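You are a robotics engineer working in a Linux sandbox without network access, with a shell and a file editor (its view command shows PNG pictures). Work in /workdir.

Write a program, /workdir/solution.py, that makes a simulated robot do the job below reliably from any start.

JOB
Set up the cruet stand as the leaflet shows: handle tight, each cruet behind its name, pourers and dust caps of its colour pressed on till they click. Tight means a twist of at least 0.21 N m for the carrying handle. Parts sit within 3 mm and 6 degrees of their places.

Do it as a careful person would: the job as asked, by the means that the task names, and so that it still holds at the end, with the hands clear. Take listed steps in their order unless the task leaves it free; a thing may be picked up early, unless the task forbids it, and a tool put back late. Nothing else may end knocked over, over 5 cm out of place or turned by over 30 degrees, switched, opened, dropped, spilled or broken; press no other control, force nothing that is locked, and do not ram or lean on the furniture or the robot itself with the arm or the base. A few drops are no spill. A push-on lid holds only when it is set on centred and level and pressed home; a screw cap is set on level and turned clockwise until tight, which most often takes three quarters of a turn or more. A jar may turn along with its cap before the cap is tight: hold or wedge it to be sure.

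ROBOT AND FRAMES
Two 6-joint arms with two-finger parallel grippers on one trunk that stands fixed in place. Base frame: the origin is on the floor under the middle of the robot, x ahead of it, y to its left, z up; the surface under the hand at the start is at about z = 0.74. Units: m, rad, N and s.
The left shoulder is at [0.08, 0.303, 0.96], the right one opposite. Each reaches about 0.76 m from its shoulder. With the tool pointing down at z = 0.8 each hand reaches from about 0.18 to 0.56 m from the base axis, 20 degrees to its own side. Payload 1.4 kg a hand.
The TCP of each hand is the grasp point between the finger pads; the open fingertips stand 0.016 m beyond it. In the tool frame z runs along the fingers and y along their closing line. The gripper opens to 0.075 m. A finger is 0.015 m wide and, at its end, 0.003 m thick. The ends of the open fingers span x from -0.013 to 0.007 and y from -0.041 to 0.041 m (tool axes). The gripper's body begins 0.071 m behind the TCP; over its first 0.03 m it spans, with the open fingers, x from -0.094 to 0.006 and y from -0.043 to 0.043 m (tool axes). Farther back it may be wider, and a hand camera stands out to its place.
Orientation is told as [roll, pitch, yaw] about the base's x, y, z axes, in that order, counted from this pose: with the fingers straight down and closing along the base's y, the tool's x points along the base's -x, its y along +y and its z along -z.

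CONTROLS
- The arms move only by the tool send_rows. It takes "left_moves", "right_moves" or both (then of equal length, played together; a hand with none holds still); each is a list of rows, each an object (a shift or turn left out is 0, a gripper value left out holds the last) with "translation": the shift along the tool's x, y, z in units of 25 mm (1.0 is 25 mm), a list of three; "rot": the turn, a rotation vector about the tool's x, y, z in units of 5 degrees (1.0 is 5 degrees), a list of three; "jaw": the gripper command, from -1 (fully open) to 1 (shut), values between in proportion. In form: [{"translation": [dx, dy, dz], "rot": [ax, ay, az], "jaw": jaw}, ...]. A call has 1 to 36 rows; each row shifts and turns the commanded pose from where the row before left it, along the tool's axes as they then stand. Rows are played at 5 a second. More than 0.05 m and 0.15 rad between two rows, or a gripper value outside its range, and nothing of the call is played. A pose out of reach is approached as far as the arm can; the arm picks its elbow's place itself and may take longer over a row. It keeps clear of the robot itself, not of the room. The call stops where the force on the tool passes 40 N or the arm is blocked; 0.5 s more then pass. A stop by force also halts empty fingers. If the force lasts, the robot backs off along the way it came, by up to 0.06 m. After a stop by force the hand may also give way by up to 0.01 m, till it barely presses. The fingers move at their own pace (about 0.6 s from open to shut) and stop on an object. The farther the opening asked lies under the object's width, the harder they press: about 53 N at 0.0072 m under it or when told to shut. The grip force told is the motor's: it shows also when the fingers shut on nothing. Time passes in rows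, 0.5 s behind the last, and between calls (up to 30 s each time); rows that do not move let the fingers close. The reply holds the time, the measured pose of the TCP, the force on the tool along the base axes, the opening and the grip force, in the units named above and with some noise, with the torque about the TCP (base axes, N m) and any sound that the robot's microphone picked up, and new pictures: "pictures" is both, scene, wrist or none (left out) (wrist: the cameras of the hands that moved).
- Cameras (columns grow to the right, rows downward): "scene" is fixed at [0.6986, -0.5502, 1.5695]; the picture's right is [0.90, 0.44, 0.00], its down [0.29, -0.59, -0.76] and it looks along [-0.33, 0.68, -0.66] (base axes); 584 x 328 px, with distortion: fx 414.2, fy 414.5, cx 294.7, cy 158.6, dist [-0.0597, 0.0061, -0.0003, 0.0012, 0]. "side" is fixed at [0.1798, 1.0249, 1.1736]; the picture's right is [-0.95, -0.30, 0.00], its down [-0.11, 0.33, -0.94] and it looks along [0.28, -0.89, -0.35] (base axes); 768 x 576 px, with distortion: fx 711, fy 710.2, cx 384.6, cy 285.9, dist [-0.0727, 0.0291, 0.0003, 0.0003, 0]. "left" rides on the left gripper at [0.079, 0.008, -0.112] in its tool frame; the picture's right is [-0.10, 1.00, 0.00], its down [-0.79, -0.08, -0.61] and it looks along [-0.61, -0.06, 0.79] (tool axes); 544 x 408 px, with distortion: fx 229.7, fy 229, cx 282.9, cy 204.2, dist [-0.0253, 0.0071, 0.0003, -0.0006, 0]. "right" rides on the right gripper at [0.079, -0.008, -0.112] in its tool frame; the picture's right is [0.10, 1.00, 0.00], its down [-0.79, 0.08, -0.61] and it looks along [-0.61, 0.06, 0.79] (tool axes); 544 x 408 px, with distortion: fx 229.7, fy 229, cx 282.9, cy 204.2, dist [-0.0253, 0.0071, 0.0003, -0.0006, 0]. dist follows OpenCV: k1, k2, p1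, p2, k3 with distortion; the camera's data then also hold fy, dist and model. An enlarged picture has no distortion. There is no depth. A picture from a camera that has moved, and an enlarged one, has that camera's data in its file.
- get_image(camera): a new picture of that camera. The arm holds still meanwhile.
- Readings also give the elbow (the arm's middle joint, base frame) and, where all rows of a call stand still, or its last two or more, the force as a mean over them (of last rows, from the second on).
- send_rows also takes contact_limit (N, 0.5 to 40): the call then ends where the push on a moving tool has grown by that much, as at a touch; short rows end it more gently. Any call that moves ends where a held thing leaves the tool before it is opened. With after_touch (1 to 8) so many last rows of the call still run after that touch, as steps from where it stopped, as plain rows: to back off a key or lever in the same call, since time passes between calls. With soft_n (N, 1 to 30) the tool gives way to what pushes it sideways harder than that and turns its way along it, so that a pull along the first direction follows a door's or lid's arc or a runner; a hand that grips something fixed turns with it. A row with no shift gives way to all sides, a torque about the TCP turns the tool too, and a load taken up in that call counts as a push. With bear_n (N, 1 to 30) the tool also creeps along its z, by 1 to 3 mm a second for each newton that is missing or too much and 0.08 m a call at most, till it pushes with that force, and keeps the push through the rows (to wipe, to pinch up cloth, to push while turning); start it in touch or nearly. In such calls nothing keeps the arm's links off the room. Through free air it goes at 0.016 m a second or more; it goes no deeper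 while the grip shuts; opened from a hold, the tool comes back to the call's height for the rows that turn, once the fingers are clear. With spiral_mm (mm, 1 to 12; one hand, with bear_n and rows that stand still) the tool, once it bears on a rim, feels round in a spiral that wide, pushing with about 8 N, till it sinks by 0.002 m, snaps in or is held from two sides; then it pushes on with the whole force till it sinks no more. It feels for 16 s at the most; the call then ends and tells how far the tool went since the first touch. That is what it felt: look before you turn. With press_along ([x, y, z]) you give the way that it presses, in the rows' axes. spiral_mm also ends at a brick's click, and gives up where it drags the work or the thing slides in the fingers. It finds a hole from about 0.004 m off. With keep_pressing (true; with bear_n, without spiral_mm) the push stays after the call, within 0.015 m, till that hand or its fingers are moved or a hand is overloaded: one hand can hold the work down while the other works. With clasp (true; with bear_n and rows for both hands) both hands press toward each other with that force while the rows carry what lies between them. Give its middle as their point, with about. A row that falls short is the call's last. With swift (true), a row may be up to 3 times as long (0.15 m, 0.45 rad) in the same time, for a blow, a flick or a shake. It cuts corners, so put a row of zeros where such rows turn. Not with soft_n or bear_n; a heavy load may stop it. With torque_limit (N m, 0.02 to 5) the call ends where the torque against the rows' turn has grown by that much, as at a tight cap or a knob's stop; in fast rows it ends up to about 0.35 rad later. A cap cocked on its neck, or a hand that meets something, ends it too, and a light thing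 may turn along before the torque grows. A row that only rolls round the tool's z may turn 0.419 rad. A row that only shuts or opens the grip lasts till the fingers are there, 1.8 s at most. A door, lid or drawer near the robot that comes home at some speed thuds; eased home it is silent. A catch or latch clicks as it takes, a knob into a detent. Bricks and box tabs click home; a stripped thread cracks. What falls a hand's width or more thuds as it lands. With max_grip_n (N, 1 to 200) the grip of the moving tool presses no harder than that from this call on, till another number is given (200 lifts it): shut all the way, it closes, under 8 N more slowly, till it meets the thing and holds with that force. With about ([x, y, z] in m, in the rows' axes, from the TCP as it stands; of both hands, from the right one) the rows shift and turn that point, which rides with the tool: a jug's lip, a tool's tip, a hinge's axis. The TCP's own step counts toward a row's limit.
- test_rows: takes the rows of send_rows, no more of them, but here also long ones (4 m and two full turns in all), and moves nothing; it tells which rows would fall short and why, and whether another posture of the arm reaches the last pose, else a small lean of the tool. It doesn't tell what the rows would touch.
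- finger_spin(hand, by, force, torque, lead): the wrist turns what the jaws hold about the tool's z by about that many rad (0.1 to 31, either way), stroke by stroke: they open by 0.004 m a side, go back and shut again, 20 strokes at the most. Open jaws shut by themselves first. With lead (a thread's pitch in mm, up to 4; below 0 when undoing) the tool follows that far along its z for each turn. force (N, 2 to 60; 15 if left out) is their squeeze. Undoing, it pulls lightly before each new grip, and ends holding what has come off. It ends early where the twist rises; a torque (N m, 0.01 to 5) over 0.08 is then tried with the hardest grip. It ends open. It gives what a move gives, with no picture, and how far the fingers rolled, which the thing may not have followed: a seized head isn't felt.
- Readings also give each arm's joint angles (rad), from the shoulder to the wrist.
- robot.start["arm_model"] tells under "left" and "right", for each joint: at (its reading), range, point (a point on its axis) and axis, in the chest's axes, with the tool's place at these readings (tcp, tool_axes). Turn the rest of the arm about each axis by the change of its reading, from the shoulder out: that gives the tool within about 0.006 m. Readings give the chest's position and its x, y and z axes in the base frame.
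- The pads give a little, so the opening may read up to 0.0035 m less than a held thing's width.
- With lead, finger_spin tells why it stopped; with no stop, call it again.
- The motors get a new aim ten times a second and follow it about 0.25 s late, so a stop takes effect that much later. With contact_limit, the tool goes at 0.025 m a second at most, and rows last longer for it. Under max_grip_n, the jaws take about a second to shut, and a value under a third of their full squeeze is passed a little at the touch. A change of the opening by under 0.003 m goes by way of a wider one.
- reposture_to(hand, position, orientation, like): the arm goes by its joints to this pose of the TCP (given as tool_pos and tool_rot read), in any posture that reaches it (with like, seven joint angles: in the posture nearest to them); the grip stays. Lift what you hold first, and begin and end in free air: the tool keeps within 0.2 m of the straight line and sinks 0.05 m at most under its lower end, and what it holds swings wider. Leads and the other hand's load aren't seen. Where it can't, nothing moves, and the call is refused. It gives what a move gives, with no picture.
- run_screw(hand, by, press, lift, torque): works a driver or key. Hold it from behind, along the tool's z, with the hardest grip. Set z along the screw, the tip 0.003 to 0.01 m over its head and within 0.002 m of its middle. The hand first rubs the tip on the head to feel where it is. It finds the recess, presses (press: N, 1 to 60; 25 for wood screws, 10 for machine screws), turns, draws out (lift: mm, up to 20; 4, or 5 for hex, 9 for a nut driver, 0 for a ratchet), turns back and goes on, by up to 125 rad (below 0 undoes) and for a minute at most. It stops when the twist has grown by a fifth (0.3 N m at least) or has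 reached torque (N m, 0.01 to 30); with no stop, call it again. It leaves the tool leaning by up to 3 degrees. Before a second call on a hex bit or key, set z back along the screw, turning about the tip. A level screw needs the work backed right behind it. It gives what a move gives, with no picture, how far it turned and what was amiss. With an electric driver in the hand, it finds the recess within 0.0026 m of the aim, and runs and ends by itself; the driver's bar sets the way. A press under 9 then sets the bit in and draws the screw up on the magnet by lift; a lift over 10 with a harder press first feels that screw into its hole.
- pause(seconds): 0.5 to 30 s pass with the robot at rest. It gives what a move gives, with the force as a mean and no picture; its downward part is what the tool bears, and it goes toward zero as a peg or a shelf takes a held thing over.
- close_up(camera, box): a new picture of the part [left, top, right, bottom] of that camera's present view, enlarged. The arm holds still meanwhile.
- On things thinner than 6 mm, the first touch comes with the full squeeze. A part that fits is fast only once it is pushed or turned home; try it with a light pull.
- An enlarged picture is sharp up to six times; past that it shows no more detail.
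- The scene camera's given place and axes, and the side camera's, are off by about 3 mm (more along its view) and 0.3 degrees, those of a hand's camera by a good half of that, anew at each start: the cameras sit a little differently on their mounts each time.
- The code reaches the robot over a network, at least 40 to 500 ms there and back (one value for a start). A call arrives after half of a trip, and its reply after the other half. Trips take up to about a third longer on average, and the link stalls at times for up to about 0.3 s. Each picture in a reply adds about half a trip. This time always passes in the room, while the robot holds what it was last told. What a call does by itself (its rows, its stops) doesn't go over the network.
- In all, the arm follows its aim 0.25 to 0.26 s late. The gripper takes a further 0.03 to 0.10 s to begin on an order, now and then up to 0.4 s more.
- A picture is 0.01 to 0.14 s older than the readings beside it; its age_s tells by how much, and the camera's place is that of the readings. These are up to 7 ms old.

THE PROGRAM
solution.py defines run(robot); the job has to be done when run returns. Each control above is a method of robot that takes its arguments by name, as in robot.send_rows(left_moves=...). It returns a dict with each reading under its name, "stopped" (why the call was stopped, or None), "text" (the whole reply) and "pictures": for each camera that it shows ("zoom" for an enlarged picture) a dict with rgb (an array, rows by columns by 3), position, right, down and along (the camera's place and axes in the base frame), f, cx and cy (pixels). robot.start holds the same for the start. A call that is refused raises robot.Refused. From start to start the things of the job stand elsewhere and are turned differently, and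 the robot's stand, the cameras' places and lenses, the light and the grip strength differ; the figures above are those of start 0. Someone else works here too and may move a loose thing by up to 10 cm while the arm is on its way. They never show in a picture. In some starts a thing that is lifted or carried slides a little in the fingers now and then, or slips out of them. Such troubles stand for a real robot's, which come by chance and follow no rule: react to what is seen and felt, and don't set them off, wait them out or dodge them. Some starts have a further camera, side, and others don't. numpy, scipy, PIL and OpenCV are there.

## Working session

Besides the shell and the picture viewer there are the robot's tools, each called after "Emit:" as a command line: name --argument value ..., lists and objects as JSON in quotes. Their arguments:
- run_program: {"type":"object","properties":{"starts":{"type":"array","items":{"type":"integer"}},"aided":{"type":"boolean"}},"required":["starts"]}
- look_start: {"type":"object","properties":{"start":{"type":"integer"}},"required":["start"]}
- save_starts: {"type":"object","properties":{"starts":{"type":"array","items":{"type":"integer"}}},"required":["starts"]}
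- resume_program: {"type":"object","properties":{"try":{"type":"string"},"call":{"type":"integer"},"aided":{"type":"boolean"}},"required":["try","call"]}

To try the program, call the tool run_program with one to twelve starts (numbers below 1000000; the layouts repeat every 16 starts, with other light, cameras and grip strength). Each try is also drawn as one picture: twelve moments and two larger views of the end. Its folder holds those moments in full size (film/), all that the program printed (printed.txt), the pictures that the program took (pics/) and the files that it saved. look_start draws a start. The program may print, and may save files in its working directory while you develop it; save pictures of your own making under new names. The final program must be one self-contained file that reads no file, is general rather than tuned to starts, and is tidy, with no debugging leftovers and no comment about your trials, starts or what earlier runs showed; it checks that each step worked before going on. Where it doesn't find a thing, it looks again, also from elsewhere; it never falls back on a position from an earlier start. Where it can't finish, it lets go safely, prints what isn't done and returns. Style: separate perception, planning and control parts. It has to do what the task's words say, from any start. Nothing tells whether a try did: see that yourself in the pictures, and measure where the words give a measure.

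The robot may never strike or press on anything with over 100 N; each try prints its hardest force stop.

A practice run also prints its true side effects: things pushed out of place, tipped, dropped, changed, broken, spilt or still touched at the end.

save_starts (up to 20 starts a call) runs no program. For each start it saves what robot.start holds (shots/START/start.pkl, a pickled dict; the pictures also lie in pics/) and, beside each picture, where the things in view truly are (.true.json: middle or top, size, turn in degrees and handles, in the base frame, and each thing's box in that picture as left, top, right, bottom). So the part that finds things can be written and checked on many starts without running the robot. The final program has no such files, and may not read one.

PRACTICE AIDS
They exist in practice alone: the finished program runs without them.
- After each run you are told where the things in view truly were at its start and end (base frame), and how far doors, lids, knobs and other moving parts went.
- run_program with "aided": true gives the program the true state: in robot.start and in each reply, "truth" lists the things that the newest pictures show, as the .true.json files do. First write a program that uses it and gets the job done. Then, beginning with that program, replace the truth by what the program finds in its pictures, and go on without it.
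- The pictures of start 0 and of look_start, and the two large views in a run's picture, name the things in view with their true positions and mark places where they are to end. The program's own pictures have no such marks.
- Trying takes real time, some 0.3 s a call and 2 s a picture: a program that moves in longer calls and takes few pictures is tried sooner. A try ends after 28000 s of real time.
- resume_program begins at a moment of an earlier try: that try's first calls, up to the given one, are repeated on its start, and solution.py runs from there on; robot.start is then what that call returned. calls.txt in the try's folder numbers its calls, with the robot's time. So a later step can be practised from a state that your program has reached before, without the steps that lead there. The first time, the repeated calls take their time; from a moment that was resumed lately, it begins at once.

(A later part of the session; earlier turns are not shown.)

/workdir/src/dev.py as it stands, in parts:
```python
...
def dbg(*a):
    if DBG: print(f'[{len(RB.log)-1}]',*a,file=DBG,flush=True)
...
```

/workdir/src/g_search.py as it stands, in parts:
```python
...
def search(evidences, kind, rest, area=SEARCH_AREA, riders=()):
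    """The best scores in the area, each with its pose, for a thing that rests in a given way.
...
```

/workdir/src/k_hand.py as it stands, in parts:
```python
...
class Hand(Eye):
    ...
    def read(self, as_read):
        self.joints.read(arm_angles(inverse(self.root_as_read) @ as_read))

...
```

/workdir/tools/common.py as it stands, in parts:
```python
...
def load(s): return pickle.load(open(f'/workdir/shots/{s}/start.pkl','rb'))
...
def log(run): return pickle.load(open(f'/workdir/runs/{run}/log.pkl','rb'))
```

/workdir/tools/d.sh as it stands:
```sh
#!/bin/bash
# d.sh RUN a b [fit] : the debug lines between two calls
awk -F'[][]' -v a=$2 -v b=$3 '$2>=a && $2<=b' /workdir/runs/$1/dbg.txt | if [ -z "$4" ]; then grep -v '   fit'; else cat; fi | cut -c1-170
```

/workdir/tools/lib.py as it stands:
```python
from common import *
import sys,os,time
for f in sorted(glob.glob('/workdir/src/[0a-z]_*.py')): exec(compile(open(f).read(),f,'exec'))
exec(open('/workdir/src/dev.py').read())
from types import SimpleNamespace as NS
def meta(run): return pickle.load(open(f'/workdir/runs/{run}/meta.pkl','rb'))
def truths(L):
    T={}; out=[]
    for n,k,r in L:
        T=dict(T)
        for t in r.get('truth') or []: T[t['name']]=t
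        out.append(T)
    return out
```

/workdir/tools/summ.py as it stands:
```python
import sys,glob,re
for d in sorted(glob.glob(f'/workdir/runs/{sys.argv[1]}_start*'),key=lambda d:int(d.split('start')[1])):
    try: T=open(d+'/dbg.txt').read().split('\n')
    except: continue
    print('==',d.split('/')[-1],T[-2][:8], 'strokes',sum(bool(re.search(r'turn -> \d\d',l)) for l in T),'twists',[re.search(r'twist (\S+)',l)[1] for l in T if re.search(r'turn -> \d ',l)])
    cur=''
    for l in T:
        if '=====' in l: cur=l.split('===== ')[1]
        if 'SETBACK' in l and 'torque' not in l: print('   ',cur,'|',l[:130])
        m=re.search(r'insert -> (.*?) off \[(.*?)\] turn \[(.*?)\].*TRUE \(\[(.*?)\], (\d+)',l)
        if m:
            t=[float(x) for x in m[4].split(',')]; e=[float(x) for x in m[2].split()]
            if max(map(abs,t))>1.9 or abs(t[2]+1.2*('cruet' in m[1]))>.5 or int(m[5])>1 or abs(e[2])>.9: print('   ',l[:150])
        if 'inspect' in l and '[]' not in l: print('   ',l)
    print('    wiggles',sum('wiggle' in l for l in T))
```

Emit:
run_program --starts '[504,513,524,539,545,550]' --aided true

```text
start 504: the program ran to its end; ended at 1507 s after 836 calls; force stops 0; side effects: none; picture: runs/033_start504/film.png
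truly, at the start (base frame, m): marble base middle [0.299, 0.046, 0.787], turned -82.0 degrees; walnut guard middle [0.286, 0.307, 0.746], turned -69.0 degrees; oil cruet middle [0.439, 0.262, 0.804], turned -167.0 degrees; vinegar cruet middle [0.512, 0.377, 0.804], turned -122.0 degrees; carrying handle middle [0.44, -0.114, 0.806], turned -91.0 degrees; green pourer middle [0.441, -0.054, 0.783], turned -91.0 degrees; green dust cap middle [0.33, -0.089, 0.751], turned -168.0 degrees; red pourer middle [0.442, 0.004, 0.783], turned -91.0 degrees; red dust cap middle [0.291, -0.149, 0.751], turned 104.0 degrees; peg block middle [0.441, -0.056, 0.754], turned -91.0 degrees; leaflet middle [0.6, 0.07, 0.873], turned -93.0 degrees; green name slat middle [0.28, -0.498, 0.749], turned -90.0 degrees; long dark slat middle [0.335, -0.498, 0.749], turned -90.0 degrees
truly, at the end (base frame, m): marble base middle [0.298, 0.046, 0.787], turned -82.0 degrees; walnut guard middle [0.307, 0.048, 0.816], turned -83.0 degrees; oil cruet middle [0.3, 0.094, 0.82], turned -158.0 degrees; vinegar cruet middle [0.314, 0.001, 0.82], turned 3.0 degrees; carrying handle middle [0.307, 0.047, 0.882], turned 56.0 degrees; green pourer middle [0.3, 0.094, 0.899], turned -62.0 degrees; green dust cap middle [0.399, -0.109, 0.747], turned -111.0 degrees; red pourer middle [0.314, 0.001, 0.899], turned -134.0 degrees; red dust cap middle [0.314, 0.001, 0.927], turned -48.0 degrees; peg block middle [0.441, -0.054, 0.754], turned -91.0 degrees; green name slat middle [0.28, -0.498, 0.749], turned -90.0 degrees; long dark slat middle [0.335, -0.498, 0.749], turned -90.0 degrees; leaflet middle [0.6, 0.07, 0.873], turned -93.0 degrees; long dark slat middle [0.225, -0.498, 0.749], turned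 -90.0 degrees; long dark slat middle [0.39, -0.498, 0.749], turned -90.0 degrees; long pale slat middle [0.445, -0.498, 0.749], turned -90.0 degrees
guard: the held thing left the tool (deliberate)
handle: the held thing left the tool (deliberate)
handle: the handle has been put down anew
green cruet: the held thing left the tool (deliberate)
red cruet: the held thing left the tool (deliberate)
green pourer: the held thing left the tool (deliberate)
red pourer: the held thing left the tool (deliberate)
green cap: the held thing left the tool (deliberate)
green cap: the green cap cannot be reached
green cap: the green cap cannot be reached
green cap: the green cap cannot be reached
Not done: green cap.

start 513: the program ran to its end; ended at 1017 s after 697 calls; force stops 0; side effects: none; picture: runs/033_start513/film.png
truly, at the start (base frame, m): marble base middle [0.399, 0.166, 0.787], turned 47.0 degrees; walnut guard middle [0.376, -0.017, 0.746], turned -168.0 degrees; oil cruet middle [0.557, 0.09, 0.804], turned -79.0 degrees; vinegar cruet middle [0.569, 0.206, 0.804], turned -50.0 degrees; carrying handle middle [0.507, -0.267, 0.806], turned -115.0 degrees; green pourer middle [0.533, -0.212, 0.783], turned -115.0 degrees; green dust cap middle [0.42, -0.142, 0.751], turned -15.0 degrees; red pourer middle [0.557, -0.16, 0.783], turned -115.0 degrees; red dust cap middle [0.386, -0.222, 0.751], turned -103.0 degrees; long dark slat middle [0.325, -0.548, 0.749], turned -90.0 degrees; green name slat middle [0.38, -0.548, 0.749], turned -90.0 degrees; long dark slat middle [0.435, -0.548, 0.749], turned -90.0 degrees; long dark slat middle [0.49, -0.548, 0.749], turned -90.0 degrees; long pale slat middle [0.545, -0.548, 0.749],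 turned -90.0 degrees; floor board middle [0.325, -0.773, 0.747], turned -90.0 degrees; floor board middle [0.387, -0.773, 0.747], turned -90.0 degrees
truly, at the end (base frame, m): marble base middle [0.399, 0.166, 0.787], turned 47.0 degrees; walnut guard middle [0.392, 0.172, 0.816], turned 47.0 degrees; oil cruet middle [0.361, 0.138, 0.822], turned -31.0 degrees; vinegar cruet middle [0.424, 0.207, 0.82], turned -174.0 degrees; carrying handle middle [0.392, 0.172, 0.882], turned -49.0 degrees; green pourer middle [0.364, 0.138, 0.901], turned 39.0 degrees; green dust cap middle [0.365, 0.138, 0.929], turned -7.0 degrees; red pourer middle [0.424, 0.207, 0.899], turned -139.0 degrees; red dust cap middle [0.424, 0.207, 0.927], turned -116.0 degrees; peg block middle [0.528, -0.214, 0.754], turned -116.0 degrees; long dark slat middle [0.325, -0.548, 0.749], turned -90.0 degrees; green name slat middle [0.38, -0.548, 0.749], turned -90.0 degrees; long dark slat middle [0.435, -0.548, 0.749], turned -90.0 degrees
guard: the held thing left the tool (deliberate)
guard: the guard has been put down anew
green pourer: the held thing left the tool (deliberate)
green cap: the held thing left the tool (deliberate)
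green cap: the green cap is not where it was
The cruet stand is set up.

start 524: the program ran to its end; ended at 782 s after 538 calls; force stops 0; side effects: none; picture: runs/033_start524/film.png
truly, at the start (base frame, m): marble base middle [0.518, 0.106, 0.787], turned -78.0 degrees; walnut guard middle [0.337, 0.174, 0.746], turned -89.0 degrees; oil cruet middle [0.546, 0.3, 0.804], turned 148.0 degrees; vinegar cruet middle [0.43, 0.393, 0.804], turned 119.0 degrees; carrying handle middle [0.506, -0.187, 0.806], turned -109.0 degrees; green pourer middle [0.526, -0.131, 0.783], turned -109.0 degrees; green dust cap middle [0.426, -0.028, 0.751], turned -143.0 degrees; red pourer middle [0.545, -0.076, 0.783], turned -109.0 degrees; red dust cap middle [0.363, 0.0, 0.751], turned -90.0 degrees; long dark slat middle [0.325, -0.448, 0.749], turned -90.0 degrees; green name slat middle [0.38, -0.448, 0.749], turned -90.0 degrees; long dark slat middle [0.435, -0.448, 0.749], turned -90.0 degrees; long dark slat middle [0.49, -0.448, 0.749], turned -90.0 degrees; floor board middle [0.325, -0.673, 0.747], turned -90.0 degrees; floor board middle [0.387, -0.673, 0.747], turned -90.0 degrees; long pale slat middle [0.545, -0.448, 0.749], turned -90.0 degrees
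truly, at the end (base frame, m): marble base middle [0.518, 0.106, 0.787], turned -78.0 degrees; walnut guard middle [0.527, 0.108, 0.816], turned -78.0 degrees; oil cruet middle [0.516, 0.154, 0.82], turned 100.0 degrees; vinegar cruet middle [0.536, 0.061, 0.82], turned 5.0 degrees; carrying handle middle [0.526, 0.108, 0.882], turned -29.0 degrees; green pourer middle [0.516, 0.154, 0.899], turned -158.0 degrees; green dust cap middle [0.516, 0.154, 0.927], turned -151.0 degrees; red pourer middle [0.536, 0.061, 0.899], turned -51.0 degrees; red dust cap middle [0.536, 0.061, 0.927], turned -149.0 degrees; long dark slat middle [0.325, -0.448, 0.749], turned -90.0 degrees; green name slat middle [0.38, -0.448, 0.749], turned -90.0 degrees; peg block middle [0.524, -0.133, 0.754], turned -109.0 degrees; long dark slat middle [0.435, -0.448, 0.749], turned -90.0 degrees; long dark slat middle [0.49, -0.448, 0.749], turned -90.0 degrees; long pale slat middle [0.545, -0.448, 0.749], turned -90.0 degrees; leaflet middle [0.698, 0.145, 0.873], turned -91.0 degrees
guard: the held thing left the tool (deliberate)
green cruet: the held thing left the tool (deliberate)
The cruet stand is set up.

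start 539: the program ran to its end; ended at 1355 s after 849 calls; force stops 0; side effects: none; picture: runs/033_start539/film.png
truly, at the start (base frame, m): marble base middle [0.468, 0.048, 0.787], turned 91.0 degrees; walnut guard middle [0.285, 0.141, 0.746], turned -67.0 degrees; oil cruet middle [0.377, 0.278, 0.804], turned -112.0 degrees; vinegar cruet middle [0.305, 0.415, 0.804], turned -133.0 degrees; carrying handle middle [0.454, -0.244, 0.806], turned -86.0 degrees; green pourer middle [0.449, -0.185, 0.783], turned -86.0 degrees; green dust cap middle [0.305, -0.069, 0.751], turned -125.0 degrees; red pourer middle [0.445, -0.127, 0.783], turned -86.0 degrees; red dust cap middle [0.369, -0.024, 0.751], turned -139.0 degrees; long dark slat middle [0.275, -0.498, 0.749], turned -90.0 degrees; green name slat middle [0.33, -0.498, 0.749], turned -90.0 degrees; long dark slat middle [0.385, -0.498, 0.749], turned -90.0 degrees; long dark slat middle [0.44, -0.498, 0.749], turned -90.0 degrees; long pale slat middle [0.495, -0.498, 0.749], turned -90.0 degrees; floor board middle [0.275, -0.723, 0.747], turned -90.0 degrees; floor board middle [0.337, -0.723, 0.747], turned -90.0 degrees
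truly, at the end (base frame, m): marble base middle [0.463, 0.048, 0.787], turned 93.0 degrees; walnut guard middle [0.454, 0.048, 0.816], turned -87.0 degrees; oil cruet middle [0.457, 0.0, 0.82], turned 66.0 degrees; vinegar cruet middle [0.451, 0.095, 0.82], turned 68.0 degrees; carrying handle middle [0.454, 0.048, 0.882], turned 133.0 degrees; green pourer middle [0.457, 0.0, 0.899], turned 18.0 degrees; green dust cap middle [0.457, 0.0, 0.927], turned -28.0 degrees; red pourer middle [0.451, 0.095, 0.899], turned -38.0 degrees; red dust cap middle [0.451, 0.095, 0.927], turned -66.0 degrees; peg block middle [0.449, -0.187, 0.754], turned -86.0 degrees; long dark slat middle [0.275, -0.498, 0.749], turned -90.0 degrees; green name slat middle [0.33, -0.498, 0.749], turned -90.0 degrees; long dark slat middle [0.385, -0.498, 0.749], turned -90.0 degrees; long dark slat middle [0.44, -0.498, 0.749], turned -90.0 degrees; long pale slat middle [0.495, -0.498, 0.749], turned -90.0 degrees
handle: the held thing left the tool (deliberate)
handle: the handle has been put down anew
green cruet: the held thing left the tool (deliberate)
green cruet: the green cruet has been put down anew
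red cruet: the red cruet has slid in the fingers
green pourer: the held thing left the tool (deliberate)
red pourer: the held thing left the tool (deliberate)
green cap: the held thing left the tool (deliberate)
green cap: the green cap has been put down anew
red cap: the held thing left the tool (deliberate)
The cruet stand is set up.

start 545: the program ran to its end; ended at 1199 s after 695 calls; force stops 0; side effects: none; picture: runs/033_start545/film.png
truly, at the start (base frame, m): marble base middle [0.399, 0.166, 0.787], turned 47.0 degrees; walnut guard middle [0.376, -0.017, 0.746], turned -168.0 degrees; oil cruet middle [0.557, 0.09, 0.804], turned -79.0 degrees; vinegar cruet middle [0.569, 0.206, 0.804], turned -50.0 degrees; carrying handle middle [0.507, -0.267, 0.806], turned -115.0 degrees; green pourer middle [0.533, -0.212, 0.783], turned -115.0 degrees; green dust cap middle [0.42, -0.142, 0.751], turned -15.0 degrees; red pourer middle [0.557, -0.16, 0.783], turned -115.0 degrees; red dust cap middle [0.386, -0.222, 0.751], turned -103.0 degrees; long dark slat middle [0.325, -0.548, 0.749], turned -90.0 degrees; green name slat middle [0.38, -0.548, 0.749], turned -90.0 degrees; long dark slat middle [0.435, -0.548, 0.749], turned -90.0 degrees; long dark slat middle [0.49, -0.548, 0.749], turned -90.0 degrees; long pale slat middle [0.545, -0.548, 0.749], turned -90.0 degrees; floor board middle [0.325, -0.773, 0.747], turned -90.0 degrees; floor board middle [0.387, -0.773, 0.747], turned -90.0 degrees
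truly, at the end (base frame, m): marble base middle [0.397, 0.167, 0.787], turned 46.0 degrees; walnut guard middle [0.391, 0.173, 0.816], turned -135.0 degrees; oil cruet middle [0.358, 0.139, 0.82], turned 55.0 degrees; vinegar cruet middle [0.423, 0.207, 0.82], turned 95.0 degrees; carrying handle middle [0.391, 0.173, 0.882], turned -1.0 degrees; green pourer middle [0.358, 0.139, 0.899], turned -156.0 degrees; green dust cap middle [0.358, 0.139, 0.927], turned -145.0 degrees; red pourer middle [0.423, 0.207, 0.899], turned -121.0 degrees; red dust cap middle [0.423, 0.207, 0.927], turned -158.0 degrees; peg block middle [0.531, -0.214, 0.754], turned -115.0 degrees; long dark slat middle [0.325, -0.548, 0.749], turned -90.0 degrees; green name slat middle [0.38, -0.548, 0.749], turned -90.0 degrees; long dark slat middle [0.435, -0.548, 0.749], turned -90.0 degrees
guard: stopped in row 5 (left hand): the held thing left the tool; the commanded pose is now the measured one
handle: the held thing left the tool (deliberate)
green cruet: the held thing left the tool (deliberate)
red cruet: the held thing left the tool (deliberate)
green pourer: the held thing left the tool (deliberate)
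green cap: the held thing left the tool (deliberate)
red cap: the held thing left the tool (deliberate)
The cruet stand is set up.

start 550: the program ran to its end; ended at 860 s after 569 calls; force stops 0; side effects: none; picture: runs/033_start550/film.png
truly, at the start (base frame, m): marble base middle [0.407, 0.118, 0.787], turned -84.0 degrees; walnut guard middle [0.275, 0.263, 0.746], turned -86.0 degrees; oil cruet middle [0.464, 0.301, 0.804], turned -49.0 degrees; vinegar cruet middle [0.402, 0.389, 0.804], turned -53.0 degrees; carrying handle middle [0.431, -0.182, 0.806], turned -108.0 degrees; green pourer middle [0.45, -0.125, 0.783], turned -108.0 degrees; green dust cap middle [0.264, -0.051, 0.751], turned -60.0 degrees; red pourer middle [0.467, -0.07, 0.783], turned -108.0 degrees; red dust cap middle [0.233, 0.001, 0.751], turned -67.0 degrees; green name slat middle [0.28, -0.448, 0.749], turned -90.0 degrees; long dark slat middle [0.335, -0.448, 0.749], turned -90.0 degrees; long dark slat middle [0.225, -0.448, 0.749], turned -90.0 degrees; long dark slat middle [0.39, -0.448, 0.749], turned -90.0 degrees; long pale slat middle [0.445, -0.448, 0.749], turned -90.0 degrees; long dark slat middle [0.5, -0.448, 0.749], turned -90.0 degrees; leaflet middle [0.619, 0.13, 0.873], turned -90.0 degrees
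truly, at the end (base frame, m): marble base middle [0.407, 0.118, 0.787], turned -84.0 degrees; walnut guard middle [0.416, 0.119, 0.816], turned -84.0 degrees; oil cruet middle [0.41, 0.166, 0.82], turned -66.0 degrees; vinegar cruet middle [0.42, 0.071, 0.82], turned -67.0 degrees; carrying handle middle [0.416, 0.119, 0.882], turned 0.0 degrees; green pourer middle [0.41, 0.166, 0.899], turned -17.0 degrees; green dust cap middle [0.41, 0.166, 0.927], turned -5.0 degrees; red pourer middle [0.42, 0.071, 0.899], turned -32.0 degrees; red dust cap middle [0.42, 0.071, 0.927], turned -30.0 degrees; peg block middle [0.448, -0.127, 0.754], turned -108.0 degrees; green name slat middle [0.28, -0.448, 0.749], turned -90.0 degrees; long dark slat middle [0.335, -0.448, 0.749], turned -90.0 degrees; long dark slat middle [0.225, -0.448, 0.749], turned -90.0 degrees; long dark slat middle [0.39, -0.448, 0.749], turned -90.0 degrees; leaflet middle [0.619, 0.13, 0.873], turned -90.0 degrees; long pale slat middle [0.445, -0.448, 0.749], turned -90.0 degrees
green cruet: the held thing left the tool (deliberate)
green pourer: the held thing left the tool (deliberate)
green cap: the held thing left the tool (deliberate)
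red cap: the held thing left the tool (deliberate)
The cruet stand is set up.
```

```bash
cd /workdir; python tools/summ.py 033 | cut -c1-170; cat > tools/hist.py <<'EOF'
from lib import *
run,name=sys.argv[1:3]
L=pickle.load(open(f'/workdir/runs/{run}/log.pkl','rb')); last=None
for i,T in enumerate(truths(L)):
    t=T.get(name)
    if t is None: continue
    c=np.r_[np.array(t['centre'])*1000,t['tilt']]
    if c[2]<float(sys.argv[3]) and (last is None or np.abs(c-last).max()>.8): print(i,L[i][0],c.round(1)); last=c
EOF
cd tools; python hist.py 033_start513 'oil cruet' 830 | tail -22
```

```text
== 033_start504 [836] in strokes 22 twists ['0.00', '0.06', '0.11', '0.39', '0.48']
    guard | [47] SETBACK the held thing left the tool (deliberate)
    handle | [126] SETBACK the held thing left the tool (deliberate)
    handle | [175] SETBACK the handle has been put down anew
    green cruet | [440] SETBACK the held thing left the tool (deliberate)
    red cruet | [515] SETBACK the held thing left the tool (deliberate)
    green pourer | [599] SETBACK the held thing left the tool (deliberate)
    red pourer | [677] SETBACK the held thing left the tool (deliberate)
    green cap | [749] SETBACK the held thing left the tool (deliberate)
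    green cap | [764] SETBACK the green cap cannot be reached
    green cap | [778] SETBACK the green cap cannot be reached
    green cap | [791] SETBACK the green cap cannot be reached
    [836] inspect -> ['green cap']
    wiggles 3
== 033_start513 [697] in strokes 21 twists ['0.40', '0.31', '0.43', '0.60']
    guard | [48] SETBACK the held thing left the tool (deliberate)
    guard | [88] SETBACK the guard has been put down anew
    green pourer | [455] SETBACK the held thing left the tool (deliberate)
    green pourer | [501] SETBACK stopped in row 3 (right hand): the arm was blocked; the commanded pose is now the measured one
    green cap | [571] SETBACK the held thing left the tool (deliberate)
    green cap | [596] SETBACK the green cap is not where it was
    green cap | [640] SETBACK stopped in row 3 (right hand): the arm was blocked; the commanded pose is now the measured one
    [645] insert -> green cap off [ 1.3 -0.2  0.9] turn [-0.2 -1.9  0. ] fast True TRUE ([1.0, -0.1, 0.0], 2, -7.0) snap
    wiggles 0
== 033_start524 [538] in strokes 12 twists ['0.28', '0.40', '0.46']
    guard | [47] SETBACK the held thing left the tool (deliberate)
    green cruet | [257] SETBACK the held thing left the tool (deliberate)
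    wiggles 1
== 033_start539 [849] in strokes 13 twists ['0.05', '0.13', '0.12', '0.29', '0.22', '0.29', '0.41', '0.56']
    handle | [84] SETBACK the held thing left the tool (deliberate)
    handle | [138] SETBACK the handle has been put down anew
    green cruet | [321] SETBACK the held thing left the tool (deliberate)
    green cruet | [359] SETBACK the green cruet has been put down anew
    red cruet | [439] SETBACK the red cruet has slid in the fingers
    green pourer | [531] SETBACK the held thing left the tool (deliberate)
    green pourer | [581] SETBACK stopped in row 3 (right hand): the arm was blocked; the commanded pose is now the measured one
    red pourer | [611] SETBACK the held thing left the tool (deliberate)
    green cap | [685] SETBACK the held thing left the tool (deliberate)
    green cap | [725] SETBACK the green cap has been put down anew
    red cap | [794] SETBACK the held thing left the tool (deliberate)
    wiggles 0
== 033_start545 [695] in strokes 11 twists ['0.40', '0.43', '0.49']
    guard | [39] SETBACK stopped in row 5 (left hand): the held thing left the tool; the commanded pose is now the measured one
    handle | [116] SETBACK the held thing left the tool (deliberate)
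    green cruet | [263] SETBACK the held thing left the tool (deliberate)
    red cruet | [381] SETBACK the held thing left the tool (deliberate)
    green pourer | [457] SETBACK the held thing left the tool (deliberate)
    green cap | [569] SETBACK the held thing left the tool (deliberate)
    red cap | [640] SETBACK the held thing left the tool (deliberate)
    wiggles 0
== 033_start550 [569] in strokes 12 twists ['0.63']
    green cruet | [196] SETBACK the held thing left the tool (deliberate)
    green pourer | [323] SETBACK the held thing left the tool (deliberate)
    green cap | [439] SETBACK the held thing left the tool (deliberate)
    red cap | [509] SETBACK the held thing left the tool (deliberate)
    wiggles 0
0 start [557.  90. 804.   0.]
353 send_rows [557.  91. 804.   1.]
354 send_rows [557.  92. 819.   1.]
371 send_rows [361. 137. 829.   2.]
373 send_rows [359. 139. 828.   0.]
374 send_rows [359. 139. 829.   0.]
377 send_rows [359. 138. 829.   0.]
379 send_rows [360. 138. 823.   1.]
380 send_rows [361. 137. 821.   0.]
381 send_rows [360. 138. 820.   0.]
385 send_rows [360. 137. 820.   0.]
501 send_rows [359. 138. 821.   1.]
502 send_rows [360. 137. 821.   1.]
503 send_rows [360. 137. 820.   0.]
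637 send_rows [360. 137. 821.   2.]
638 send_rows [361. 138. 820.   0.]
639 send_rows [360. 138. 820.   0.]
640 send_rows [360. 138. 823.   0.]
642 send_rows [361. 138. 822.   2.]
```

```bash
cd /workdir; tools/d.sh 033_start513 626 650; tools/d.sh 033_start513 692 700; cat src/i_seats.py; cat src/k_hand.py
```

```text
[626] bring_over -> green cap off [-2.8  3.5 29.7] turn [ 0.8 -1.3  0. ] fast False TRUE ([-3.9, -0.0, 29.0], 2, -8.0) 
[637] press -> 3 0 F [0.2 0.6 1.2]  green cap off [-4.2 -0.2  1.7] turn [ 2.4 -2.   0. ] fast False TRUE ([-1.0, -1.0, 2.0], 3, -7.0)
[637] enter -> green cap off [-4.2 -0.2  1.7] turn [ 2.4 -2.   0. ] fast False TRUE ([-1.0, -1.0, 2.0], 3, -7.0) 
[639] press -> 8 0 F [1.4 1.9 6.3]  green cap off [-0.8  1.5 -2.3] turn [ 0.6 -0.6  0. ] fast False TRUE ([0.0, -1.0, 1.0], 1, -7.0)
[640] SETBACK stopped in row 3 (right hand): the arm was blocked; the commanded pose is now the measured one
[640] press -> 13 0 F [-1.1 -1.1  3.1] snap green cap off [0.5 1.4 2. ] turn [-0.1 -0.1 -0. ] fast False TRUE ([0.0, -0.0, 0.0], 0, -7.0)
[640] click -> green cap off [ 0.  0. -0.] turn [-0.  0.  0.] fast True TRUE ([0.0, -0.0, 0.0], 0, -7.0) snap
[645] insert -> green cap off [ 1.3 -0.2  0.9] turn [-0.2 -1.9  0. ] fast True TRUE ([1.0, -0.1, 0.0], 2, -7.0) snap
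[645] mount -> 
[645] mount ===== red cap
[645] pick red cap left tilt 0.60 width 0.015 cost 0.34
[649] suspects -> 1 []
[697] inspect -> []


# ======================================================================================
# Planning: where each part belongs
# ======================================================================================

ORDER = ['guard', 'handle', 'green cruet', 'red cruet', 'green pourer', 'red pourer', 'green cap', 'red cap']
HANDLE_SEAT, THREAD_START, CRUET_SEAT, CAP_SEAT = 82, 87, 17.2, 32


class Seat:
    """A part's place on its host. levels: the heights (mm) at which the way down narrows, from the first on;
    best_tilt: the tool's tilt that suits it; tip: how far the part reaches below its origin; guide: what it passes
    through first."""

    def __init__(self, host, local, levels, best_tilt=0.3, tip=0, guide=None, screwed=False, clicks=False):
        self.host, self.local, self.tip = host, local, -UP * tip * MM
        self.levels, self.depth = np.array(levels) * MM, levels[0] * MM
        self.best_tilt, self.guide, self.screwed, self.clicks = best_tilt, guide, screwed, clicks

    @property
    def pose(self):
        return self.host.pose @ self.local

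    @property
    def mouth(self):
        mouth = carry(self.pose, self.tip + UP * self.depth)
        if self.guide is not None:
            holes = carry(self.guide.pose, np.array([[x, 0, GUARD_HEIGHT] for x in (-WELL_X, WELL_X)]) * MM)
            mouth[:2] = holes[norm(holes - mouth).argmin(), :2]
        return mouth

    def offset(self, part):
        return carry(inverse(self.pose), carry(part.pose, self.tip)) - self.tip

    def height(self, part):
        return self.offset(part)[2]

    def target(self, part, height):
        """The part's pose at this height over the seat, turned as nearly as may be like it is now."""
        yaw = yaw_of(inverse(self.pose) @ part.pose)
        yaw -= wrap(yaw, part.kind.symmetry) if part.kind.symmetry else 0
        way = self.mouth - carry(self.pose, self.tip)
        return shifted(self.pose @ spin(yaw), np.r_[way[:2] * np.clip(height / max(self.depth, MM), 0, 1), height])

    def way_in(self, part):
        """The level shift that would bring the part's lower end in line with the way to the seat."""
        return (carry(self.target(part, self.height(part)), self.tip) - carry(part.pose, self.tip)) * (1, 1, 0)

    def engages(self, part):
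        sunk = self.depth - self.height(part)
        return 0.004 < sunk < self.depth + 0.008 and norm(self.offset(part)[:2]) < max(0.008, 0.25 * sunk)

    def holds(self, part, snugly=False):
        """Whether the part is home: within the job's bounds or, snugly, well within them."""
        if part.lost or part.parent is not self.host or (self.screwed or self.clicks) and not part.fast:
            return False
        turn = norm(step_between(part.pose, self.target(part, 0))[3:])
        if snugly and not part.fast and (self.height(part) > 1.4 * MM or turn > 2.5 * DEG):
            return False
        return norm(self.offset(part)) < 2.8 * MM and turn < 5.5 * DEG


def plan_seats(parts):
    """The parts in the order of the leaflet's steps, each with its seat."""
    base, at = parts['base'], lambda x, z: pose_of(np.array([x, 0, z]) * MM)
    seats = {'guard': Seat(base, at(0, POST_SHOULDER), [STUD_TOP - POST_SHOULDER], 0.2),
             'handle': Seat(base, at(0, HANDLE_SEAT), [STUD_TOP - HANDLE_SEAT], 0.1, screwed=True)}
    for colour, x in (('green', -WELL_X), ('red', WELL_X)):
        cruet, pourer = parts[colour + ' cruet'], parts[colour + ' pourer']
        levels = [HANDLE_SEAT - CRUET_SEAT, BASE_HEIGHT - CRUET_SEAT]
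        seats[cruet.name] = Seat(base, at(x, CRUET_SEAT), levels, 0.4, guide=parts['guard'])
        seats[pourer.name] = Seat(cruet, at(0, CRUET_HEIGHT), [PLUG_LENGTH], tip=PLUG_LENGTH, clicks=True)
        seats[colour + ' cap'] = Seat(pourer, at(0, CAP_SEAT), [SPOUT_TOP - CAP_SEAT], clicks=True)
    return {parts[name]: seats[name] for name in ORDER}


# ======================================================================================
# Control: one arm. Its joints are springs with friction, so each aim is the wanted angle
# plus a lead for the friction plus the twist that gives the wanted force.
# ======================================================================================

STIFFNESS = np.array([80, 80, 80, 10, 10, 10.0])
FRICTION_LEAD = np.array([3.5, 11, 6, 5, 3, 4]) * 1e-3
FRICTION_FORCE = np.array([14, 14, 7])
LEAST_STEP = np.array([0.6, 0.4, 0.6, 2, 2, 3]) * 1e-3
AIM_SLACK = np.array([0.1, 0.1, 0.1, -0.02, -0.02, -0.02])
MAX_ROWS = 36


def row_between(start, end):
    step = inverse(start) @ end
    return {'translation': (step[:3, 3] / 0.025).tolist(), 'rot': (vector_of(step[:3, :3]) / (5 * DEG)).tolist()}


class Setback(Exception):
    """A step went wrong in a way that another try may put right."""


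class Slip(Setback):
    """The part is no longer held well enough to go on with."""


class Impasse(Setback):
    """As things are seen to stand, there is no way to do the step."""


@contextmanager
def stopping_at(reason):
    """Takes a stop for this reason as a proper end of the move."""
    try:
        yield
    except Setback as stop:
        if reason not in str(stop):
            raise


class Eye:
    """A fixed camera."""

    def __init__(self, robot, belief, name):
        self.robot, self.name, self.lens = robot, name, View(robot.start['pictures'][name])
        self.camera = Frame(belief, None, self.lens.pose, spread(3.5, 0.3))

    def call(self, control, **arguments):
        try:
            return getattr(self.robot, control)(**arguments)
        except self.robot.Refused as refusal:
            raise Setback('%s was refused: %s' % (control, refusal))

    def picture(self, points=None, margin=8):
        """A new view, enlarged round the points if there are any."""
        if points is None:
            reply = self.call('get_image', camera=self.name)
        else:
            self.lens.pose = self.camera.pose
            pixels = self.lens.project(points)
            low = np.clip(pixels.min(axis=0) - margin, 0, self.lens.size - 60)
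            high = np.clip(pixels.max(axis=0) + margin, low + 60, self.lens.size)
            reply = self.call('close_up', camera=self.name, box=[int(v) for v in (*low, *high)])
        view = View(reply['pictures'][self.name if points is None else 'zoom'], self.lens.cast)
        self.take_in_picture(reply, view)
        view.pose = self.camera.pose
        return view

    def take_in_picture(self, reply, view):
        pass


class Hand(Eye):
    """An arm with its gripper and its camera."""

    def __init__(self, robot, belief, name):
        super().__init__(robot, belief, name)
        self.root_as_read = pose_of((0.06, 0.3 if name == 'left' else -0.3, 0.96))
        self.root = Frame(belief, None, self.root_as_read, spread(10, (0.4, 0.4, 0.01)))
        as_read = self.pose_in(robot.start)
        self.joints = Joints(belief, self.root, arm_angles(inverse(self.root_as_read) @ as_read))
        self.tool = Frame(belief, self.joints, np.eye(4), spread((1, 1, 2.5), 0.05))
        self.mount_as_read = inverse(as_read) @ self.lens.pose
        self.camera.attach(self.tool, self.mount_as_read, spread(1.7, 0.2))
        self.aim, self.bias, self.friction = self.joints.reading, np.zeros(6), FRICTION_LEAD
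        self.heading, self.load, self.other, self.sounds = np.zeros(6), None, None, ''
        self.take_in(robot.start)

    def pose_in(self, reply):
        rotation = Rotation.from_euler('xyz', reply[self.name + '_tool_rot']).as_matrix() @ TOOL_DOWN
        return pose_of(reply[self.name + '_tool_pos'], rotation)

    def read(self, as_read):
        self.joints.read(arm_angles(inverse(self.root_as_read) @ as_read))

    def take_in(self, reply):
        self.read(self.pose_in(reply))
        self.opening = reply[self.name + '_gripper_width']
        self.force, self.moment = np.array(reply[self.name + '_force']), np.array(reply[self.name + '_moment'])
        self.leans = 'leant on' in reply.get('text', '')
        self.tool.shape = gripper_shape(round(self.opening / MM, 1))

    def angles_for(self, poses):
        """What the joints read when the tool truly stands at these poses."""
        return arm_angles(inverse(self.root.pose) @ poses @ inverse(self.tool.local)) - self.joints.offset

    def posture(self, poses):
        """The angles at which the joints truly stand then."""
        return arm_angles(inverse(self.root_as_read) @ poses)

    def margin(self, poses):
        return np.minimum(joint_margin(self.angles_for(poses)), joint_margin(self.posture(poses)))

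    def jacobian(self, q, point):
        axes = np.kron(np.eye(2), self.root.pose[:3, :3])
        return axes @ arm_jacobian(q + self.joints.offset, carry(inverse(self.root.pose), point))

    def send(self, aims, jaw=None, **limits):
        """Plays the rows that take the joints' aim through these values."""
        waypoints = [self.aim]
        for aim in np.clip(np.reshape(aims, (-1, 6)), JOINT_LOW - AIM_SLACK, JOINT_HIGH + AIM_SLACK):
            step = step_between(arm_chain(waypoints[-1])[0], arm_chain(aim)[0])
            count = int(max(norm(step[:3]) / 0.042, norm(step[3:]) / 0.13)) + 1
            waypoints += list(np.linspace(waypoints[-1], aim, count + 1)[1:])
        waypoints += [self.aim] * (len(waypoints) == 1)
        rows = [row_between(arm_chain(start)[0], arm_chain(end)[0]) for start, end in zip(waypoints, waypoints[1:])]
        if jaw is not None:
            rows[0]['jaw'] = float(np.clip(1 - 2 * jaw / MAX_OPENING, -1, 1))
        for first in range(0, len(rows), MAX_ROWS):
            reply = self.call('send_rows', **{self.name + '_moves': rows[first:first + MAX_ROWS]}, **limits)
            self.aim = waypoints[min(first + MAX_ROWS, len(rows))]
            self.take_in(reply)
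            self.sounds += str(reply.get('heard', ''))
            if reply['stopped']:
                self.aim = self.joints.reading
                if self.load is None and 'left the tool' in reply['stopped']:
                    return
                raise Setback(reply['stopped'])
            if 'out of reach' in reply['text']:
                self.aim = self.joints.reading + self.bias + self.heading * self.friction
                raise Setback('the %s arm fell short' % self.name)

    def drive(self, path, pushes=None, at=None, **options):
        """Moves the joints along a path; pushes are the forces and torques to exert at a point meanwhile."""
        aims, before = [], self.joints.reading
        wrenches = np.zeros((len(path), 6)) if pushes is None else np.broadcast_to(pushes, (len(path), 6))
        for q, wrench in zip(path, wrenches):
            self.heading = np.clip(self.heading + (q - before) / LEAST_STEP, -1, 1)
            torque = self.jacobian(q, self.tool.position if at is None else at).T @ wrench
            if self.load is not None:
                tcp = (self.root.pose @ arm_chain(q + self.joints.offset)[0])[:3, 3]
                torque = torque + self.jacobian(q, tcp)[2] * self.load.kind.weight
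            aims.append(q + self.bias + self.heading * self.friction + torque / STIFFNESS)
            before = q
        self.send(aims, **options)
        if pushes is None and norm(self.force / FRICTION_FORCE) < 1:
            learnt = np.clip(path[-1] - self.joints.reading, -0.012, 0.012)
            self.bias = np.clip(self.bias + 0.5 * learnt, -0.05, 0.05)
            self.friction = np.clip(self.friction + 0.15 * self.heading * learnt, *np.outer((0.4, 2), FRICTION_LEAD))

    def move(self, target, step=0.03, **options):
        self.drive(self.angles_for(straight(self, self.tool.pose, target, step)), **options)

    def grip(self, opening):
        self.send([], opening)

    def grips(self, part):
        return abs(self.opening - part.width + 0.0015) < 0.003

    def twist(self, axis):
        """The torque about an upright axis that resists a clockwise turn."""
        return (self.moment + np.cross(self.tool.position - axis, self.force))[2]

    def error(self, target, point):
        """Shift of a point (tool frame) and turn that would bring the tool to the target."""
        return np.r_[carry(target, point) - carry(self.tool.pose, point), step_between(self.tool.pose, target)[3:]]

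    def nudge(self, target, point, wrist=True, rows=1, **options):
        """A small move toward the target; the wrist, whose joints jerk most, can be left at rest."""
        q, error = self.joints.reading, self.error(target, point)
        count = 6 if wrist else 3
        change = np.linalg.solve(self.jacobian(q, carry(self.tool.pose, point))[:count, :count], error[:count])
        if not wrist:
            self.heading[3:] = 0
        self.drive(q + np.outer(np.arange(1, rows + 1) / rows, np.pad(change, (0, 6 - count))), **options)

    def settle(self, target, point, sideways, height, turn=1.0 * DEG, tries=8):
        """Brings a point of the tool within these bounds of its place; tells whether it got there."""
        for tried in range(tries + 1):
            error = self.error(target, point)
            turned = norm(error[3:]) > turn
            if norm(error[:2]) < sideways and abs(error[2]) < height and not turned:
                return True
            if tried < tries:
                self.nudge(target, point, wrist=turned, rows=1 + int(norm(error[:3]) / 0.008))
        return False

    def relax(self):
        """Stops pushing on whatever the hand touches."""
        self.heading = np.zeros(6)
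        self.drive([self.joints.reading] * 2, np.zeros(6))

    def press(self, point, force, sway=0.0, urge=(0, 0)):
        """Pushes down at a point; gives the force that was reached. With sway, a sideways push of that size goes round
        once and a half, on top of a steady one, the urge."""
        angles = np.arange(12) * np.pi / 4 if sway else []
        sideways = [(urge[0] + sway * np.cos(a), urge[1] + sway * np.sin(a)) for a in angles] + [(0, 0)] * 2
        pushes = [(x, y, -force, 0, 0, 0) for x, y in sideways]
        self.heading = np.zeros(6)
        with stopping_at('blocked'):
            self.drive([self.joints.reading] * len(pushes), pushes, point)
            return self.force[2]
        return force

    def wiggle(self, point, force, angle):
        """Pushes down at a point while turning to and fro about the upright through it."""
        turns = angle * np.array([0.5, 1, 0.5, 0, -0.5, -1, -0.5, 0] * 2)
        path = self.angles_for(np.array([turned_about(point, turn, self.tool.pose) for turn in turns]))
        self.drive(path, (0, 0, -force, 0, 0, 0), point)

    def take_in_picture(self, reply, view):
        self.sounds += str(reply.get('heard', ''))
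        self.read(view.pose @ inverse(self.mount_as_read))
```

```bash
cd /workdir; cat > /tmp/b.py <<'EOF'
import glob,re
rows=[]
for d in sorted(glob.glob('/workdir/runs/0[23]*_start*/dbg.txt')):
    T=[l for l in open(d).read().split('\n') if '   fit' not in l]
    for i,l in enumerate(T):
        if 'click ->' in l:
            m=re.search(r'press -> (\d+) \S+ F \[(.*?)\].*off \[(.*?)\]',T[i-1])
            if m: rows.append(('blocked' in T[i-2],int(m[1]),float(m[3].split()[2]),d.split('/')[-2],l.split('->')[1][:13]))
import numpy as np
for b in (False,True):
    h=np.array([r[2] for r in rows if r[0]==b]); print(b,len(h),np.percentile(h,[0,10,50,90,98,100]).round(1))
print([(r[1],r[2],r[3]) for r in rows if r[0]])
EOF
python /tmp/b.py; grep -n "blocked" runs/033_start513/calls.txt | head -3; cat > /tmp/c.py <<'EOF'
import pickle
L=pickle.load(open('/workdir/runs/033_start513/log.pkl','rb'))
for i in (638,639,640,641,642):
    n,k,r=L[i]; print(i,n,r.get('right_tool_pos'),r.get('right_force'),r.get('stopped'),r.get('heard'))
print(L[640][2]['text'][:500])
EOF
python /tmp/c.py
```

```text
False 197 [-6.2 -4.4 -2.8 -1.5 -1.  -0.5]
True 4 [-0.6 -0.4  0.8  1.8  2.   2. ]
[(13, 1.5, '020_start90'), (13, 0.1, '033_start513'), (13, 2.0, '033_start513'), (13, -0.6, '033_start539')]
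638 send_rows [0.3441, 0.1324, 0.9463] [0.5, -0.5, 1.0] None None
639 send_rows [0.3427, 0.1312, 0.9432] [1.4, 1.9, 6.3] None None
640 send_rows [0.3432, 0.1321, 0.9476] [-1.1, -1.1, 3.1] stopped in row 3 (right hand): the arm was blocked; the commanded pose is now the measured one snap
641 send_rows [0.3433, 0.1327, 0.9486] [-0.4, -0.6, -1.8] None None
642 send_rows [0.3434, 0.1326, 0.9485] [-0.1, 0.1, -1.3] None None
time_s: 944.8
left_tool_pos: [0.2859, 0.2767, 1.023]
left_tool_rot: [0.091, -1.006, -1.117]
left_force: [0.0, -0.1, -0.6]
left_moment: [0.01, 0.0, -0.02]
left_gripper_width: 0.0391
left_finger_force: 0.0
left_joint angles: [-0.433, -0.422, 0.0, 2.152, 1.215, 0.574, -1.393]
left_elbow: [-0.02, 0.2629, 1.2012]
right_tool_pos: [0.3432, 0.1321, 0.9476]
right_tool_rot: [-0.077, -1.482, 1.12]
right_force: [-1.1, -1.1, 3.1]
right_moment: [-0.02, -0.02, 0.02]
right_gripper_width: 0.0137
right_finger_for
```

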